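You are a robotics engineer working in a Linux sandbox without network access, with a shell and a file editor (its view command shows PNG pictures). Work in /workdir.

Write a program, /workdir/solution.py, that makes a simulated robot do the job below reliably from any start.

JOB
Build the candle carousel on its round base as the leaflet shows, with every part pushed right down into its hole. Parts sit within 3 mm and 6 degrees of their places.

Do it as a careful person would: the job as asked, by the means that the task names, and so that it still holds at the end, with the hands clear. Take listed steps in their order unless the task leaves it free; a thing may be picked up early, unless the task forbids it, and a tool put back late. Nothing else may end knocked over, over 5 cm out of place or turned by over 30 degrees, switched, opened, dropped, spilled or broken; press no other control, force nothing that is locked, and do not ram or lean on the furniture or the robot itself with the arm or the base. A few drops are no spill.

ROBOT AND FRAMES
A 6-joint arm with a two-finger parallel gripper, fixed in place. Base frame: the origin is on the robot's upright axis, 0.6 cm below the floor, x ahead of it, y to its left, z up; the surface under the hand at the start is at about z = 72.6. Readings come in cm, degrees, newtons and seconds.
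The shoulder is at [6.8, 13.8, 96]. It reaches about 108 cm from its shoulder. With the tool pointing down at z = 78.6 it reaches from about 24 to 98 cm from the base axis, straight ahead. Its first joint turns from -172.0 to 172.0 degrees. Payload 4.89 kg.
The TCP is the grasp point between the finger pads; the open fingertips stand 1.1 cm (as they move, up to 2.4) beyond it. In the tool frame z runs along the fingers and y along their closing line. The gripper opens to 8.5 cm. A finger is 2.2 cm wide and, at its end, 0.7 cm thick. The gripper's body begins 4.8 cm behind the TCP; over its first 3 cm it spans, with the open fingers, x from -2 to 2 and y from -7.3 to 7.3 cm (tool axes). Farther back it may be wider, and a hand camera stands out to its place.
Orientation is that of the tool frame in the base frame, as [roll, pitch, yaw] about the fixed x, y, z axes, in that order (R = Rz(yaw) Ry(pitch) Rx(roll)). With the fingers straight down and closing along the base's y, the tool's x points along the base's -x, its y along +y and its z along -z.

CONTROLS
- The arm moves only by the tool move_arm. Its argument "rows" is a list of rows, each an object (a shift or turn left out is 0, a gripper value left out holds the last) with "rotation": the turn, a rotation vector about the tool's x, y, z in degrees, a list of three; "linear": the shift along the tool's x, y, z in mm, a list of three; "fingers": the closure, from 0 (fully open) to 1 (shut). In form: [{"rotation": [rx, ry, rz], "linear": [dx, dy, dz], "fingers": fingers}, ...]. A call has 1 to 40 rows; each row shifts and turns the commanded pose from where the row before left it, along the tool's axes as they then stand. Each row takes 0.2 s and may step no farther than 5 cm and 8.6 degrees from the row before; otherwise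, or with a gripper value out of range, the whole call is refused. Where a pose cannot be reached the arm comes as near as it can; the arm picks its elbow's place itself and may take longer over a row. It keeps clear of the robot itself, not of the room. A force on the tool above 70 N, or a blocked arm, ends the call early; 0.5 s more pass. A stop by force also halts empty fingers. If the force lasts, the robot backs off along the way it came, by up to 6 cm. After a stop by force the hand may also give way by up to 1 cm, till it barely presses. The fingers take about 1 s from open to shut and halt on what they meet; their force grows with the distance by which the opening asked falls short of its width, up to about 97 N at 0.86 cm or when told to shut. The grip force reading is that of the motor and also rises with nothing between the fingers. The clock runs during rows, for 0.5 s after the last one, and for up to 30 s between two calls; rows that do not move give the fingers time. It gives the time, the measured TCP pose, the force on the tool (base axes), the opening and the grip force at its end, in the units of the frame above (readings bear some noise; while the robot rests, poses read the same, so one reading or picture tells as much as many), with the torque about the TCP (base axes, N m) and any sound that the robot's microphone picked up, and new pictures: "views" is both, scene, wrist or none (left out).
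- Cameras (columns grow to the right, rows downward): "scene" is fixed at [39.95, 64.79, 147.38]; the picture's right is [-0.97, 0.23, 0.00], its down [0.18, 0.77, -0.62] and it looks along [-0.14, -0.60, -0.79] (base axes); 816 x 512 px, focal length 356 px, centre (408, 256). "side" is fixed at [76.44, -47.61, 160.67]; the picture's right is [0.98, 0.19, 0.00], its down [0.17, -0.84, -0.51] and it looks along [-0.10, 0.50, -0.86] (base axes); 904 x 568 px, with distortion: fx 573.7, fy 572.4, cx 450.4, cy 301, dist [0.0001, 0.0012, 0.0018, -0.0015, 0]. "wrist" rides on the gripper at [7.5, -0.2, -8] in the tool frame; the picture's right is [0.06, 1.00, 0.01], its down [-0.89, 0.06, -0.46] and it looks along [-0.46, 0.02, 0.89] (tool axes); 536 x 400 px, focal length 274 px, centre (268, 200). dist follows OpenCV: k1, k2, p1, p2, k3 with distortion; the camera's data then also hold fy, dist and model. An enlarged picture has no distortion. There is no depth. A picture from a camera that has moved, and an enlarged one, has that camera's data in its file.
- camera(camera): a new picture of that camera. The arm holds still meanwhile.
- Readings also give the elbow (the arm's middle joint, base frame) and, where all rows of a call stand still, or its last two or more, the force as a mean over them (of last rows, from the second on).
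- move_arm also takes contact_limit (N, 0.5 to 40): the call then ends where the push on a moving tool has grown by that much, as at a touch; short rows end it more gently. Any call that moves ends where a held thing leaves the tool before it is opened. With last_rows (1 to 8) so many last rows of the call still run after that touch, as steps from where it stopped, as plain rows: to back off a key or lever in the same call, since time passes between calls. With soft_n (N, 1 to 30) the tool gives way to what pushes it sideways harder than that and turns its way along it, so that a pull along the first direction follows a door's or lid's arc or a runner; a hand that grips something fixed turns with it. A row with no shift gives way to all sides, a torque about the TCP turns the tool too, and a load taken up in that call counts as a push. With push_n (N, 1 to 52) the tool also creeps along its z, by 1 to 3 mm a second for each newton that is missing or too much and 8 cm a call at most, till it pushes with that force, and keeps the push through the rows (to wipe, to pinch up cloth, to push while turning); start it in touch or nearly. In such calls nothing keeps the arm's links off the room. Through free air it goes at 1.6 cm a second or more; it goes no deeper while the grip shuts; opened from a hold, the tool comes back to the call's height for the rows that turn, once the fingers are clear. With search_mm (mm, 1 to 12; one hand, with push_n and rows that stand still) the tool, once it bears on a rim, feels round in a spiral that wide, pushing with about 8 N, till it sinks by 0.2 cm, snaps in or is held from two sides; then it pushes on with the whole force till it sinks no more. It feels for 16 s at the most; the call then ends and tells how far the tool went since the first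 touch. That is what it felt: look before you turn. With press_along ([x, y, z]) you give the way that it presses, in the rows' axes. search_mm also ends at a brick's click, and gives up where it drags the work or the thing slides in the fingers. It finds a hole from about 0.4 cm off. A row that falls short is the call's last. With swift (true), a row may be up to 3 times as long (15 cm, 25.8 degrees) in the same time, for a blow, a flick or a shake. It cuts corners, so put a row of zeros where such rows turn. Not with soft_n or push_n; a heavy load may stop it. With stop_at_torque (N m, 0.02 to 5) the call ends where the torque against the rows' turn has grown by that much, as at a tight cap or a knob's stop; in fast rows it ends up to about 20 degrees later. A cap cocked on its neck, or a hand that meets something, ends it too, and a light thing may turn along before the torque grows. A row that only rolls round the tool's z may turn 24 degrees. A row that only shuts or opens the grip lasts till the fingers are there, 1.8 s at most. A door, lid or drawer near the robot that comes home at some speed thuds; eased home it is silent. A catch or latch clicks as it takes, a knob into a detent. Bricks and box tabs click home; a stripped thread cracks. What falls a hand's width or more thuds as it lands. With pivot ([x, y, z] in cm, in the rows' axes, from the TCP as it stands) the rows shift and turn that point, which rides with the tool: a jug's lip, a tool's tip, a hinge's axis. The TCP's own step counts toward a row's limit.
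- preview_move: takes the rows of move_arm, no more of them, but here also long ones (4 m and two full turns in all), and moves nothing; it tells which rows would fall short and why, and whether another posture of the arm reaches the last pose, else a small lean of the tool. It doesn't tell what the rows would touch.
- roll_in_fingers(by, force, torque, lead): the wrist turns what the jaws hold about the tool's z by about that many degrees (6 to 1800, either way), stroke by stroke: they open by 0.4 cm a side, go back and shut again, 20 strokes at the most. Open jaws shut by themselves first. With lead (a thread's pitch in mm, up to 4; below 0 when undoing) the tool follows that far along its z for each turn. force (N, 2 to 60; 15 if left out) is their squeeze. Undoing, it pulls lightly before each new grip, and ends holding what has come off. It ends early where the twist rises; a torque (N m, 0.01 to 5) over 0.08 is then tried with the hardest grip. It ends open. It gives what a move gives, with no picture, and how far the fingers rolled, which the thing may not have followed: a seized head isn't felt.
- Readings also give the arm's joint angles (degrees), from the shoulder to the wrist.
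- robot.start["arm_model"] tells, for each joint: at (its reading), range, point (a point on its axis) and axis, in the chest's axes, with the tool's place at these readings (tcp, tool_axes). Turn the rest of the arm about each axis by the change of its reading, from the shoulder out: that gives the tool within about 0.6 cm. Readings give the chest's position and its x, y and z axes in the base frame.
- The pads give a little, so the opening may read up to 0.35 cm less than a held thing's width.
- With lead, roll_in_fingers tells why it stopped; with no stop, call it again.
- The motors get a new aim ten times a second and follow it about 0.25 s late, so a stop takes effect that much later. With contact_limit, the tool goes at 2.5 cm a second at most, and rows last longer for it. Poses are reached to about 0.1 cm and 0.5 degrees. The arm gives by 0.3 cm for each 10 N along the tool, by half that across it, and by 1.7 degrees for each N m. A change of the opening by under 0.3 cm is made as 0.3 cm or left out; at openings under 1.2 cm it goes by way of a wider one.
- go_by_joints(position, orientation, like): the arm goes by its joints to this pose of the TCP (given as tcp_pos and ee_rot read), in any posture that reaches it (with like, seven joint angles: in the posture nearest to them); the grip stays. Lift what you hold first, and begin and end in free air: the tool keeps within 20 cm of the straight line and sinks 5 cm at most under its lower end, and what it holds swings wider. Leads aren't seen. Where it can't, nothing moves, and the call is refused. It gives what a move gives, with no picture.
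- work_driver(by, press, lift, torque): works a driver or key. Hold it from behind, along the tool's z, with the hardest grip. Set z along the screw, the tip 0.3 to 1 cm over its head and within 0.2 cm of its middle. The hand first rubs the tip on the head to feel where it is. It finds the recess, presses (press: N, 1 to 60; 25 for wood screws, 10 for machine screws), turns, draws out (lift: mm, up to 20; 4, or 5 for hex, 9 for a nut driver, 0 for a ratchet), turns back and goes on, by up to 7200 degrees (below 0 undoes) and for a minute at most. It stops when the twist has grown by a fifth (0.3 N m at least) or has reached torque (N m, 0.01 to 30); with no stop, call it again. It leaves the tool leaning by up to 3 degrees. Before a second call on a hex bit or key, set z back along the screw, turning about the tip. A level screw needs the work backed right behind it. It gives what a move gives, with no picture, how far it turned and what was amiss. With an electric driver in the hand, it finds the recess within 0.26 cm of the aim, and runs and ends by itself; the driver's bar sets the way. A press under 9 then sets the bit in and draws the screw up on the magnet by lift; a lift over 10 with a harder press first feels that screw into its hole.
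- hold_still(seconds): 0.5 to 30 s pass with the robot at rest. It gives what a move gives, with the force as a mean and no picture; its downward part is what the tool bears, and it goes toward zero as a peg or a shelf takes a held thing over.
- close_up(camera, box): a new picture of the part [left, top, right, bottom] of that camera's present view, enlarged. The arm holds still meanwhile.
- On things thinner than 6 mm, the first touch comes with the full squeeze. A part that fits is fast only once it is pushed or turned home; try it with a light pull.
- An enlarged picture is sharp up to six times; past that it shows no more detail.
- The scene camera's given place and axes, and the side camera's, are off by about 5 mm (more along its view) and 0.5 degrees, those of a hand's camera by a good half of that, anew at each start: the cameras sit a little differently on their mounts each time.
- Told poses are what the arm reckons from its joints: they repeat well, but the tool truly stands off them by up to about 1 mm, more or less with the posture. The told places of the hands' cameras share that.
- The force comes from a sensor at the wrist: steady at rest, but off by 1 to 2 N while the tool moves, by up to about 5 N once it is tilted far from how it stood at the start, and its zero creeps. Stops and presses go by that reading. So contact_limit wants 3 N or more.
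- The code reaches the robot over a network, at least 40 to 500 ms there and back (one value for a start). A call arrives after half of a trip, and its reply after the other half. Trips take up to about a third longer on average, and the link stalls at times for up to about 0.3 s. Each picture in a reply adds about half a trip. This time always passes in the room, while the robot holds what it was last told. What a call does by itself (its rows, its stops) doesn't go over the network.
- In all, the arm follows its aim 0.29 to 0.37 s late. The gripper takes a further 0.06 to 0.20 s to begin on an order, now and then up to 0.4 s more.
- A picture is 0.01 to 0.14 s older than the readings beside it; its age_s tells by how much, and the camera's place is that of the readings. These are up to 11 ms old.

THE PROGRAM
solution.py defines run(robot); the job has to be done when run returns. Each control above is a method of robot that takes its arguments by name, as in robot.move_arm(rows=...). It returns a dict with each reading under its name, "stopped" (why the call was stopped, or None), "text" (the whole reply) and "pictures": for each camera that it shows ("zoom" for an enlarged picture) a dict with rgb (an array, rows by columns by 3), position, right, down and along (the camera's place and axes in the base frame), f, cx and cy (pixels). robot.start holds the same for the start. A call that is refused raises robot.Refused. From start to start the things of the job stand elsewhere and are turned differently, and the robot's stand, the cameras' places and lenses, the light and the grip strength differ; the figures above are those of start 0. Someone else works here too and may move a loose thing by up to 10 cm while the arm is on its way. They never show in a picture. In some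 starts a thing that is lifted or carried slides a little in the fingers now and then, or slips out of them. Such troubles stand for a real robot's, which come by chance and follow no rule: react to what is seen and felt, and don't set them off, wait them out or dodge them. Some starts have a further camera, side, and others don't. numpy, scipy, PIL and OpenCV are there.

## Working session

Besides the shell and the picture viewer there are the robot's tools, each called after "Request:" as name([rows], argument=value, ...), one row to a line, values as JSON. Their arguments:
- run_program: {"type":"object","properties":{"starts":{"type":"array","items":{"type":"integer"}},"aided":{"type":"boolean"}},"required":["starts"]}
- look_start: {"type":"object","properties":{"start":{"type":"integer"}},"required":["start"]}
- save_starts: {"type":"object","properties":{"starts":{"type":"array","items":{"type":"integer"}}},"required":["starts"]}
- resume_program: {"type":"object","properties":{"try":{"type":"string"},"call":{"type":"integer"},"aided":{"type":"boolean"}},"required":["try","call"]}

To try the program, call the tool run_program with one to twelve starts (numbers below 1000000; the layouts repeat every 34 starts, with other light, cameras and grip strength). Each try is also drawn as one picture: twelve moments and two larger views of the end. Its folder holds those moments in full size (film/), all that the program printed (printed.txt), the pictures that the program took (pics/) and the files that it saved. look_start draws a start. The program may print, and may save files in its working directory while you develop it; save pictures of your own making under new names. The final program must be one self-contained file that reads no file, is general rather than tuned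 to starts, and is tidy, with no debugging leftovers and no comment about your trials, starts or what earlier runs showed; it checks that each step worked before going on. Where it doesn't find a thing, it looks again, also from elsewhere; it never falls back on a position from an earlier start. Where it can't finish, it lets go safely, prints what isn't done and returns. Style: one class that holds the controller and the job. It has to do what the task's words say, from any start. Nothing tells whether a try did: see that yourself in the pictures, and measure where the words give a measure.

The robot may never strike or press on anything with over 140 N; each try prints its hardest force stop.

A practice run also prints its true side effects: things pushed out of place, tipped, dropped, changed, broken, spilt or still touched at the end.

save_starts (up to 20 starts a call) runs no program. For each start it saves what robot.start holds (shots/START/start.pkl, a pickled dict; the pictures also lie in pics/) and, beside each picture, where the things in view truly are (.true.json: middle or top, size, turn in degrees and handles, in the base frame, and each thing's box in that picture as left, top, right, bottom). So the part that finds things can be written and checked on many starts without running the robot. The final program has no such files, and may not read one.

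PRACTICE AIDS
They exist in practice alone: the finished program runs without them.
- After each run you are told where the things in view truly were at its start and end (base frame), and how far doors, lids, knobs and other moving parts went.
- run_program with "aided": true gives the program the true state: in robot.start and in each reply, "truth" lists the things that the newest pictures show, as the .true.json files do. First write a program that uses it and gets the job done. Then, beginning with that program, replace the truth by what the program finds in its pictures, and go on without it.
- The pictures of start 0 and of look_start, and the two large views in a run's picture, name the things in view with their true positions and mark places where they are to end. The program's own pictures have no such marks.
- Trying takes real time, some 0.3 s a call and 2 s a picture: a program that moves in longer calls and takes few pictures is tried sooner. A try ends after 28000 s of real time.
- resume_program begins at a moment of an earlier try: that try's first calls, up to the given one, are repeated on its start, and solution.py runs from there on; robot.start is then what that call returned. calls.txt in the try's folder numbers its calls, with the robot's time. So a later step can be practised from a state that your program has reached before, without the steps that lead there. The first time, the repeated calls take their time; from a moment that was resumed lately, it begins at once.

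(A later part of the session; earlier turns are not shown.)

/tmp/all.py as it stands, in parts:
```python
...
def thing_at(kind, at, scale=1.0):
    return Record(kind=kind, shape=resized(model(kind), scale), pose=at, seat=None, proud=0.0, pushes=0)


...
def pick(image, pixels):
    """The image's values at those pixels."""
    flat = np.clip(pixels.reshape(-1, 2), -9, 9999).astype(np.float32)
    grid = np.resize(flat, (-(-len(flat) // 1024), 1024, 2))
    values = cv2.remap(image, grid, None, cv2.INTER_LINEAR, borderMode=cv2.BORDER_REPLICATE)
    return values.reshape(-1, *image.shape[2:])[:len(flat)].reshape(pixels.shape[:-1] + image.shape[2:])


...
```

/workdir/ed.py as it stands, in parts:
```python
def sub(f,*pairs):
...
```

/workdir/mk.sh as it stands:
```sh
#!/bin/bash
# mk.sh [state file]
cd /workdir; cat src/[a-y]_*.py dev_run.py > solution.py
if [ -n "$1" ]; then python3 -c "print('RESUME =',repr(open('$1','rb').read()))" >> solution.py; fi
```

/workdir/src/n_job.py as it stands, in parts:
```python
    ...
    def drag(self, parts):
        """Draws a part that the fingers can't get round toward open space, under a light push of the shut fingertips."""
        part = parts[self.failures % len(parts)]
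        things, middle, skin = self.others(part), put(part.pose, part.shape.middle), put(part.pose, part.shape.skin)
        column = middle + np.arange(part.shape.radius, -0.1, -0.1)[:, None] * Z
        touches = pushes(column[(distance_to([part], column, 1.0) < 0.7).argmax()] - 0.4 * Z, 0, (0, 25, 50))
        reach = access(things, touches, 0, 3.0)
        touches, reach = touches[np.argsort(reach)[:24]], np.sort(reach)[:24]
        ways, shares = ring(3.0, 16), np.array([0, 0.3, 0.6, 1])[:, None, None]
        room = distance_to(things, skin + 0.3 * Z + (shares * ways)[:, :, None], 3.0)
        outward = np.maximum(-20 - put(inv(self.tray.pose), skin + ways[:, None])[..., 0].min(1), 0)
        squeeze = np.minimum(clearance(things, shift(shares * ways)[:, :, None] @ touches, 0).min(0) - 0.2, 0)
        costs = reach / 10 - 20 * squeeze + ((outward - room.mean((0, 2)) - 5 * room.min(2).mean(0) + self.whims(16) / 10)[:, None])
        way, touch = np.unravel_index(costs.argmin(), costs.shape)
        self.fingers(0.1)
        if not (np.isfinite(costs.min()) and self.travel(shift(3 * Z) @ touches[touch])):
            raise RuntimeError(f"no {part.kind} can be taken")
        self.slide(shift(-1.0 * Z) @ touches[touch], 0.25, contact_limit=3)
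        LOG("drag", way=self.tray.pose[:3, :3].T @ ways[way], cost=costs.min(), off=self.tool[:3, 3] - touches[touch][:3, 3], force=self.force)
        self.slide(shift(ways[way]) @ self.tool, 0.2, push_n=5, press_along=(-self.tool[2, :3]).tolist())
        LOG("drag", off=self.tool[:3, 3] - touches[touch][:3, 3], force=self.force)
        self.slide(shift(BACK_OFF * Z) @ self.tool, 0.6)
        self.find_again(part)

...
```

```bash
cd /workdir && python3 - <<'E'
from ed import sub
sub('e','''        cool = pick(smooth[..., 2] - smooth[..., 0], pixels) * seen
        cool -= cv2.GaussianBlur(cool, (0, 0), 7) / (cv2.GaussianBlur(seen, (0, 0), 7) + 1e-6)
''','''        cool = np.clip(pick(smooth[..., 2] - smooth[..., 0], pixels), -0.4, 0.4) * seen
        cool -= cv2.GaussianBlur(cool, (0, 0), 4) / (cv2.GaussianBlur(seen, (0, 0), 4) + 1e-6)
''','thing_at("tray", np.eye(4), 0.96)','thing_at("kit", np.eye(4), 0.96)','blue.astype(np.float32), (0, 0), 7)','blue.astype(np.float32), (0, 0), 4)')
sub('m','if score < 0.2:','if score < 0.26 - 0.04 * self.failures:')
E
grep -n '"tray"' src/*.py | cut -c1-170; cat src/a_geometry.py src/c_arm.py
```

```text
src/b_things.py:27:    if kind in ("kit", "tray", "base"):
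src/b_things.py:39:        return shape(tray) if kind == "tray" else shape(tray + base if kind == "kit" else base, holes)
src/n_job.py:46:        self.set_tray(self.tray.pose, "tray")
"""Builds the candle carousel: turntable, trees, pillars, cross, candles, hub and vanes, in the leaflet's order.

Every thing is a small solid model. Its pose comes from fitting the model's edges to hand-camera pictures, and
grips and ways are chosen by their clearance in the same models. Lengths are in cm, poses are 4 x 4 matrices.
"""
from functools import lru_cache
from itertools import product
from types import SimpleNamespace as Record

import cv2
import numpy as np
from scipy import ndimage
from scipy.spatial.transform import Rotation

X, Y, Z = np.eye(3)


# ---------------------------------------------------------------- poses

def unit(v):
    return v / np.maximum(np.linalg.norm(v, axis=-1, keepdims=True), 1e-12)


def pose(rotation=np.eye(3), place=(0, 0, 0)):
    rotation, place = np.asarray(rotation), np.asarray(place)
    out = np.zeros(np.broadcast_shapes(rotation.shape[:-2], place.shape[:-1]) + (4, 4))
    out[..., :3, :3], out[..., :3, 3], out[..., 3, 3] = rotation, place, 1
    return out


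def shift(place):
    return pose(place=place)


def spin(vector):
    """The rotation matrix of a rotation vector in radians."""
    vector = np.asarray(vector, float)
    return Rotation.from_rotvec(vector.reshape(-1, 3)).as_matrix().reshape(vector.shape[:-1] + (3, 3))


def turn(axis, degrees):
    return pose(spin(np.radians(degrees)[..., None] * axis))


def rotvec(matrix):
    return Rotation.from_matrix(matrix[..., :3, :3]).as_rotvec()


def inv(at):
    back = np.swapaxes(at[..., :3, :3], -1, -2)
    return pose(back, -(back @ at[..., :3, 3:])[..., 0])


def put(at, points):
    """Points of a thing's own frame, in the frame in which the thing stands at that pose (or those poses)."""
    points = np.asarray(points, float)
    if points.ndim == 1:
        return at[..., :3, :3] @ points + at[..., :3, 3]
    return points @ np.swapaxes(at[..., :3, :3], -1, -2) + at[..., None, :3, 3]


def about(point, motion):
    return shift(point) @ motion @ shift(-np.asarray(point))


def swing(a, b):
    """The least rotation that takes direction a to direction b."""
    a, b = unit(a), unit(b)
    axis = np.cross(a, b)
    return pose(spin(unit(axis) * np.arctan2(np.linalg.norm(axis, axis=-1), np.sum(a * b, -1))[..., None]))


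def angle(a, b):
    return np.degrees(np.arccos(np.clip(np.sum(unit(a) * unit(b), -1), -1, 1)))


def wrap(degrees):
    return (degrees + 180) % 360 - 180


def ring(radius, count, start=0.0, z=0.0):
    a = np.radians(start + np.arange(count) * 360 / count)
    return np.stack([radius * np.cos(a), radius * np.sin(a), np.full(count, z)], 1)


# ---------------------------------------------------------------- solids

EDGE_STEP = 0.12
FOLD, RIDGE, ROUND, RIM = range(4)


def edge_rows(start, end, first, second, sort, step=EDGE_STEP):
    """Samples along straight edges: point, direction, the normals of the two faces, sort of edge, length."""
    rows = []
    for a, b, n, m in zip(*np.broadcast_arrays(start, end, first, second)):
        length = np.linalg.norm(b - a)
        count = int(length / step + 0.937) or 1
        points = a + (b - a) * (np.arange(count)[:, None] + 0.5) / count
        rows.append(np.hstack([points, np.tile([*(b - a) / length, *n, *m, sort, length / count], (count, 1))]))
    return np.vstack(rows)


def outline_distance(outline, cell=0.025, border=1.0):
    """A function that gives the signed distance of points of a plane from a polygon."""
    low = outline.min(0) - border
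    size = np.ceil((outline.max(0) + border - low) / cell).astype(int)
    grid = np.stack(np.meshgrid(*map(np.arange, size), indexing="ij"), -1) * cell + low
    nearest, inside = np.full(size, np.inf), np.zeros(size, bool)
    for a, b in zip(outline, np.roll(outline, -1, 0)):
        along = np.clip((grid - a) @ (b - a) / max((b - a) @ (b - a), 1e-12), 0, 1)
        nearest = np.minimum(nearest, np.linalg.norm(grid - a - along[..., None] * (b - a), axis=-1))
        if a[1] != b[1]:
            crossing = a[0] + (grid[..., 1] - a[1]) * (b[0] - a[0]) / (b[1] - a[1])
            inside ^= ((a[1] > grid[..., 1]) != (b[1] > grid[..., 1])) & (grid[..., 0] < crossing)
    table = np.where(inside, -nearest, nearest)

    def distance(u, v):
        u, v = (u - low[0]) / cell, (v - low[1]) / cell
        i, j = np.clip(u, 0, size[0] - 1), np.clip(v, 0, size[1] - 1)
        return table[(i + 0.5).astype(int), (j + 0.5).astype(int)] + cell * np.hypot(u - i, v - j)
    return distance


def solid(colour, distance, edges, at):
    at = np.eye(4) if at is None else at
    back = inv(at)
    edges[:, :3] = put(at, edges[:, :3])
    edges[:, 3:12] = (edges[:, 3:12].reshape(-1, 3) @ at[:3, :3].T).reshape(-1, 9)
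    return Record(colour=colour, distance=lambda p: distance(put(back, p)), edges=edges,
                  skin=spread_out(edges[:, :3], 200), low=edges[:, :3].min(0), high=edges[:, :3].max(0))


def turned(colour, profile, at=None):
    """A body of revolution; the profile lists (radius, height) from the foot to the top."""
    profile = np.array(profile, float)
    whole = np.vstack([[0, profile[0, 1]], profile, [0, profile[-1, 1]]])
    normals = unit(np.diff(whole, axis=0)[:, ::-1] * [1, -1])
    count = int(np.clip(profile[:, 0].max() * 20, 40, 120)) // 4 * 4
    spokes, between = ring(1, count), ring(1, count, 180 / count)
    circles = [r * spokes + z * Z for r, z in profile]
    edges = []
    for i, circle in enumerate(circles):
        below, above = normals[i], normals[i + 1]
        convex, sharp = below[0] * above[1] > below[1] * above[0], below @ above < 0.82
        if convex or sharp:
            edges.append(edge_rows(circle, np.roll(circle, -1, 0), below[0] * between + below[1] * Z,
                                   above[0] * between + above[1] * Z,
                                   FOLD if not convex else RIDGE if sharp else ROUND, 1.0))
        if i + 1 < len(circles) and abs(above[0]) > 0.05:
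            faces = above[0] * between + above[1] * Z
            edges.append(edge_rows(circle, circles[i + 1], faces, np.roll(faces, 1, 0), ROUND))
    flat = lru_cache(None)(lambda: outline_distance(np.vstack([profile, profile[::-1] * [-1, 1]])))
    return solid(colour, lambda p: flat()(np.hypot(p[:, 0], p[:, 1]), p[:, 2]), np.vstack(edges), at)


def slab(colour, outline, bottom, top, at=None, flat=None, step=EDGE_STEP):
    """A convex outline, anticlockwise, drawn out between two heights."""
    outline = np.array(outline, float)
    lower, upper = (np.c_[outline, np.full(len(outline), z)] for z in (bottom, top))
    sides = unit(np.cross(np.roll(lower, -1, 0) - lower, Z))
    edges = [edge_rows(lower, np.roll(lower, -1, 0), -Z, sides, RIDGE, step),
             edge_rows(upper, np.roll(upper, -1, 0), Z, sides, RIDGE, step),
             edge_rows(lower, upper, sides, np.roll(sides, 1, 0), RIDGE if len(outline) == 4 else ROUND, step)]
    table = lru_cache(None)(lambda: flat or outline_distance(outline))

    def distance(p):
        return corner_distance(table()(p[:, 0], p[:, 1]), np.maximum(bottom - p[:, 2], p[:, 2] - top))
    return solid(colour, distance, np.vstack(edges), at)


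def corner_distance(a, b):
    return np.hypot(np.maximum(a, 0), np.maximum(b, 0)) + np.minimum(np.maximum(a, b), 0)


def box(colour, x0, x1, y0, y1, z0, z1, at=None):
    return slab(colour, [(x0, y0), (x1, y0), (x1, y1), (x0, y1)], z0, z1, at,
                lambda x, y: corner_distance(np.maximum(x0 - x, x - x1), np.maximum(y0 - y, y - y1)),
                max(EDGE_STEP, max(x1 - x0, y1 - y0, z1 - z0) / 50))


def rounded(corners):
    """An outline from corners (x, y, radius)."""
    corners, points = np.array(corners, float), []
    for before, (*corner, radius), after in zip(np.roll(corners, 1, 0), corners, np.roll(corners, -1, 0)):
        a, b = unit(before[:2] - corner), unit(after[:2] - corner)
        half = np.arccos(a @ b) / 2
        centre = corner + unit(a + b) * radius / np.sin(half)
        first, last = (corner + side * radius / np.tan(half) - centre for side in (a, b))
        points += [centre + radius * unit(first + (last - first) * t) for t in np.linspace(0, 1, 7 if radius else 1)]
    return points


def rim(outline, facing=Z):
    """The edge of a hole in a face."""
    following = np.roll(outline, -1, 0)
    walls = unit(np.cross(Z, following - outline))
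    return edge_rows(outline, following, facing, walls, RIM)


def shape(solids, holes=()):
    """Solids and the rims of holes, joined into one."""
    edges = np.vstack([np.c_[s.edges, np.full(len(s.edges), COLOURS.index(s.colour))] for s in solids]
                      + [np.c_[hole, np.zeros(len(hole))] for hole in holes])
    points = edges[:, :3]
    middle = (points.min(0) + points.max(0)) / 2
    return Record(solids=solids, scale=1.0, middle=middle, radius=np.linalg.norm(points - middle, axis=1).max() + 0.2,
                  skin=spread_out(points, 160), points=points, along=edges[:, 3:6], first=edges[:, 6:9],
                  second=edges[:, 9:12], sort=edges[:, 12].astype(int), length=edges[:, 13],
                  colour=edges[:, 14].astype(int))


def spread_out(points, count):
    """So many of the points, each as far as can be from those before it."""
    gaps, chosen = np.linalg.norm(points - points.mean(0), axis=1) + 1e3, []
    for _ in range(count):
        chosen.append(points[gaps.argmax()])
        gaps = np.minimum(gaps, np.linalg.norm(points - chosen[-1], axis=1))
    return np.array(chosen)


def distance_to(things, points, limit):
    """Signed distances of points from the nearest of the things; exact up to the limit."""
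    flat = points.reshape(-1, 3)
    limit = np.broadcast_to(limit, points.shape[:-1]).ravel()
    nearest = limit.astype(float)
    if not len(flat):
        return nearest.reshape(points.shape[:-1])
    low, high, most = flat.min(0), flat.max(0), limit.max()
    squares = np.einsum("ij,ij->i", flat, flat)
    for thing in things:
        form = thing.shape
        middle = put(thing.pose, form.middle)
        if np.linalg.norm(middle - np.clip(middle, low, high)) > form.radius + most:
            continue
        near = np.flatnonzero(squares - flat @ (2 * middle) + middle @ middle < (form.radius + limit) ** 2)
        own = (flat[near] - thing.pose[:3, 3]) @ thing.pose[:3, :3] / form.scale
        (x, y, z), margin = own.T.copy(), limit[near] / form.scale
        for s in form.solids:
            outside = np.maximum(s.low[2] - z, z - s.high[2])
            for column, axis in ((x, 0), (y, 1)):
                outside = np.maximum(outside, np.maximum(s.low[axis] - column, column - s.high[axis]))
            close = np.flatnonzero(outside < margin)
            if len(close):
                nearest[near[close]] = np.minimum(nearest[near[close]], s.distance(own[close]) * form.scale)
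    return nearest.reshape(points.shape[:-1])


def in_sight(things, points, eye):
    """Which of the points can be seen from the eye, past the things."""
    if not len(points):
        return np.zeros(0, bool)
    way, centre = unit(eye - points), points.mean(0)
    middles = np.array([put(thing.pose, thing.shape.middle) for thing in things]) - centre
    line = eye - centre
    beside = np.linalg.norm(middles - np.clip(middles @ line / (line @ line), 0, 1)[:, None] * line, axis=1)
    beside -= np.linalg.norm(points - centre, axis=1).max()
    things = [thing for thing, gap in zip(things, beside) if gap < thing.shape.radius]
    gone, seen = np.full(len(points), 0.15), np.ones(len(points), bool)
    going, length = np.arange(len(points)), np.linalg.norm(eye - points, axis=1)
    for step in range(22):
        free = distance_to(things, points[going] + way[going] * gone[going, None], 1.0 + step)
        seen[going[free < 0]] = False
        gone[going] += np.maximum(free, 0) + 0.12 + 0.03 * step
        going = going[(free >= 0) & (gone[going] < length[going] - 1)]
        if not len(going):
            break
    return seen


def resized(form, factor):
    lengths = ("scale", "middle", "radius", "skin", "points", "length")
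    return Record(**{**vars(form), **{name: getattr(form, name) * factor for name in lengths}})


def apart(form, a, b):
    """How far a thing's points move at the most between two poses."""
    return np.linalg.norm(put(a, form.skin[:24]) - put(b, form.skin[:24]), axis=-1).max(-1)


# ---------------------------------------------------------------- the arm

FULL_GAP = 8.52
SHOULDER, UPPER_ARM, FOREARM, SIDESTEP, WRIST, HAND = np.array([6.0, 0.0, 96.0]), 42.5, 39.2, 13.4, 10.0, 24.2
JOINT_LOW, JOINT_HIGH = np.array([-110, -60, 14, -55, 25, -168]), np.array([110, 105, 150, 262, 155, 168])


def joints_for(tool):
    """The joint angles that put the tool at a pose, with the elbow up."""
    x, z = tool[..., :3, 0], tool[..., :3, 2]
    wrist = tool[..., :3, 3] - HAND * z - SHOULDER
    first = np.arctan2(wrist[..., 1], wrist[..., 0]) - np.arcsin(
        SIDESTEP / np.maximum(np.hypot(wrist[..., 0], wrist[..., 1]), SIDESTEP))
    ahead = np.stack([np.cos(first), np.sin(first), 0 * first], -1)
    left = np.cross(Z, ahead)
    link = unit(np.cross(z, left))
    knee = wrist - WRIST * link
    out, up = np.sum(knee * ahead, -1), knee[..., 2]
    third = np.arccos(np.clip((out ** 2 + up ** 2 - UPPER_ARM ** 2 - FOREARM ** 2) / (2 * UPPER_ARM * FOREARM), -1, 1))
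    second = np.arctan2(out, up) - np.arctan2(FOREARM * np.sin(third), UPPER_ARM + FOREARM * np.cos(third))
    fourth = second + third + np.pi / 2 - np.arctan2(np.sum(link * ahead, -1), link[..., 2])
    fourth = (fourth + 1.35) % (2 * np.pi) - 1.35
    fifth = np.arccos(np.clip(np.sum(z * left, -1), -1, 1))
    sixth = np.arctan2(np.sum(np.cross(x, link) * z, -1), -np.sum(link * x, -1))
    return np.degrees(np.stack([first, second, third, fourth, fifth, sixth], -1))


def joint_room(joints):
    """Degrees to the nearest joint limit."""
    return np.minimum(joints - JOINT_LOW, JOINT_HIGH - joints).min(-1)


def arm_at(joints):
    """The tool's pose at those joint angles, and points along the arm's links."""
    first, second, third, fourth, fifth, sixth = np.moveaxis(np.radians(joints), -1, 0)[..., None]
    ahead, left = np.cos(first) * X + np.sin(first) * Y, np.cos(first) * Y - np.sin(first) * X
    leaning = lambda by: np.sin(by) * ahead + np.cos(by) * Z
    elbow = SHOULDER + UPPER_ARM * leaning(second)
    knee = elbow + FOREARM * leaning(second + third)
    link = leaning(second + third + np.pi / 2 - fourth)
    wrist = knee + SIDESTEP * left + WRIST * link
    z = np.cos(fifth) * left + np.sin(fifth) * np.cross(left, link)
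    x = -np.cos(sixth) * link - np.sin(sixth) * np.cross(z, link)
    points = [elbow + (knee - elbow) * share for share in (0.2, 0.4, 0.6, 0.8, 1)]
    points += [knee + 7 * left, wrist - 12 * link, wrist - 6 * link, wrist - 2 * z, wrist + 4 * z]
    return pose(np.stack([x, np.cross(z, x), z], -1), wrist + HAND * z), np.stack(points, -2)


def fingertip(gap):
    """How far the fingertips stand beyond the TCP."""
    return np.sqrt(5.7 ** 2 - (gap / 2 - 0.55) ** 2) - 3.3


def closure(gap):
    return float(np.clip(1 - gap / FULL_GAP, 0, 1))


def ball_grid(xs, first, last, count, radius):
    """Balls (x, y, z, radius) at each x, along a line between two points (y, z)."""
    return [(x, y, z, radius) for x in xs for y, z in np.linspace(first, last, count)]


@lru_cache(None)
def finger_balls(gap):
    """Balls that fill the fingers at that opening, in the tool's frame."""
    half, tip = gap / 2, fingertip(gap)
    joint = (np.interp(gap, [0, 2.5, 8.5], [5.7, 6.1, 6.45]), np.interp(gap, [0, 2.5, 8.5], [-6.5, -7.2, -9]))
    balls = np.array(
        ball_grid(np.linspace(-0.8, 0.8, 4), (half + 0.33, tip - 0.3), (half + 0.33, tip - 3.5), 8, 0.33)
        + ball_grid(np.linspace(-0.98, 0.98, 5), (half + 0.12, tip - 0.12), (half + 0.53, tip - 0.12), 2, 0.12)
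        + ball_grid((-0.98, 0.98), (half + 0.12, tip - 0.55), (half + 0.12, tip - 3.7), 8, 0.12)
        + ball_grid((-0.3, 0.3), (half + 0.8, tip - 1.2), (half + 0.8, tip - 4.0), 4, 0.55)
        + ball_grid((-1.3, 0, 1.3), (half + 0.75, tip - 4.6), (1.3, -8), 5, 0.7)
        + ball_grid((-1.1, 0, 1.1), (half + 2.35, tip - 5.1), joint, 5, 0.8))
    return np.vstack([balls, balls * [1, -1, 1, 1]])


@lru_cache(None)
def hand_balls(gap):
    """Balls that fill the whole hand with its camera."""
    return np.vstack([finger_balls(gap), ball_grid((-0.6, 0.6), (-1.2, -6.6), (1.2, -6.6), 2, 1.8),
                      ball_grid((0,), (-4.2, -9), (4.2, -9), 5, 2.3), ball_grid((0,), (0, -12), (0, -18), 4, 4.3),
                      ball_grid((-3.9,), (-1.3, -9.5), (1.3, -9.5), 2, 1.9),
                      ball_grid((-3.9,), (-1.3, -11.5), (1.3, -11.5), 2, 1.9),
                      [(8.1, 0, -9.9, 2.2), (5.4, 0, -11.5, 2.0), (7.5, 0, -12.3, 1.8), (2.2, 0, -9.3, 1.8)]])


def clearance(things, tools, gap, load=None, limit=2.0):
    """How far the hand, the arm and the load's points (tool frame) stay from the things, at each tool pose.

    Whatever lies farther from the fingertips counts as somewhat larger than it is.
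    """
    balls = hand_balls(round(gap, 1))
    points, radii = balls[:, :3], balls[:, 3] + np.interp(balls[:, 2], [-12, -1.5], [0.6, 0])
    if load is not None:
        points, radii = np.vstack([points, load]), np.r_[radii, np.zeros(len(load))]
    links = arm_at(joints_for(tools))[1]
    points, radii = np.concatenate([put(tools, points), links], -2), np.r_[radii, np.full(links.shape[-2], 6.5)]
    return (distance_to(things, points, radii + limit) - radii).min(-1)


def joint_line(start, end, step, degrees):
    """Tool poses along a straight line between two sets of joint angles, no farther apart than that."""
    shares = np.linspace(0, 1, 41)
    poses = arm_at(start + (end - start) * shares[:, None])[0]
    hops = inv(poses[:-1]) @ poses[1:]
    run = np.r_[0, np.cumsum(np.maximum(np.linalg.norm(hops[:, :3, 3], axis=1) / step,
                                        np.degrees(np.linalg.norm(rotvec(hops), axis=1)) / degrees) + 1e-9)]
    shares = np.interp(np.linspace(0, run[-1], int(run[-1]) + 2)[1:], run, shares)
    return arm_at(start + (end - start) * shares[:, None])[0]


def straight_line(start, end, step, degrees=4.0):
    way, twist = end[:3, 3] - start[:3, 3], rotvec(inv(start) @ end)
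    count = int(max(np.linalg.norm(way) / step, np.degrees(np.linalg.norm(twist)) / degrees)) + 1
    shares = np.arange(1, count + 1)[:, None] / count
    return shift(way * shares) @ start @ pose(spin(twist * shares))


def routes(things, start, end, gap, load):
    """Clear ways between two tool poses as lists of joint angles, low and short ones first."""
    ends = np.stack([start, end])
    first, last = joints_for(ends)
    free = clearance(things, ends, gap, load)
    chance, lowest = np.random.default_rng(0), ends[:, 2, 3].min()

    def raised(tool, level, aside=0.0):
        moved = shift(max(level - tool[2, 3], 0) * Z + aside * chance.normal(size=3) * [1, 1, 0.3]) @ tool
        joints = joints_for(moved) + aside * chance.normal(size=6) * [0, 0, 0, 1, 1, 2]
        return np.clip(joints, JOINT_LOW + [0, 0, 10, 0, 0, 0], JOINT_HIGH)

    def clear(a, b):
        poses = joint_line(a, b, 1.2, 4)
        gone = np.linalg.norm(poses[:, None, :3, 3] - ends[:, :3, 3], axis=2)
        return np.all(clearance(things, poses, gap, load) >= np.minimum((free + 0.12 * gone).min(1), 1.8) - 0.3)

    options = [[]] + [[raised(tool, lowest + rise) for tool in ends] for rise in range(4, 44, 4)]
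    options += [[raised(tool, lowest + rise, 7.0) for tool in ends] for rise in np.tile(np.linspace(5, 40, 30), 3)]
    for vias in options:
        stops = [first, *vias, last]
        if all(clear(a, b) for a, b in zip(stops, stops[1:])):
            yield stops


def rows_along(start, poses):
    """The rows of move_arm that lead from a tool pose through those that follow."""
    hops = inv(np.concatenate([start[None], poses[:-1]])) @ poses
    return [{"linear": (10 * hop[:3, 3]).tolist(), "rotation": np.degrees(rotvec(hop)).tolist()} for hop in hops]
```

```bash
cd /workdir && sed -i 's/costs = reach \/ 10 - 20 \* squeeze + ((outward - room.mean((0, 2)) - 5 \* room.min(2).mean(0) + self.whims(16) \/ 10)\[:, None\])/openness = room.mean((0, 2)) + 5 * room.min(2).mean(0) - outward - self.whims(16) \/ 10\n        costs = reach \/ 10 - 20 * squeeze - openness[:, None]/' src/n_job.py && grep -n -A1 'openness =' src/n_job.py && ./mk.sh && python3 -m py_compile solution.py && python3 -c "print([n%34 for n in (4103,4139,4175,4212,4248,4283,4301,4337,4374,4393,4423,4469)])"
```

```text
406:        openness = room.mean((0, 2)) + 5 * room.min(2).mean(0) - outward - self.whims(16) / 10
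407-        costs = reach / 10 - 20 * squeeze - openness[:, None]
[23, 25, 27, 30, 32, 33, 17, 19, 22, 7, 3, 15]
```

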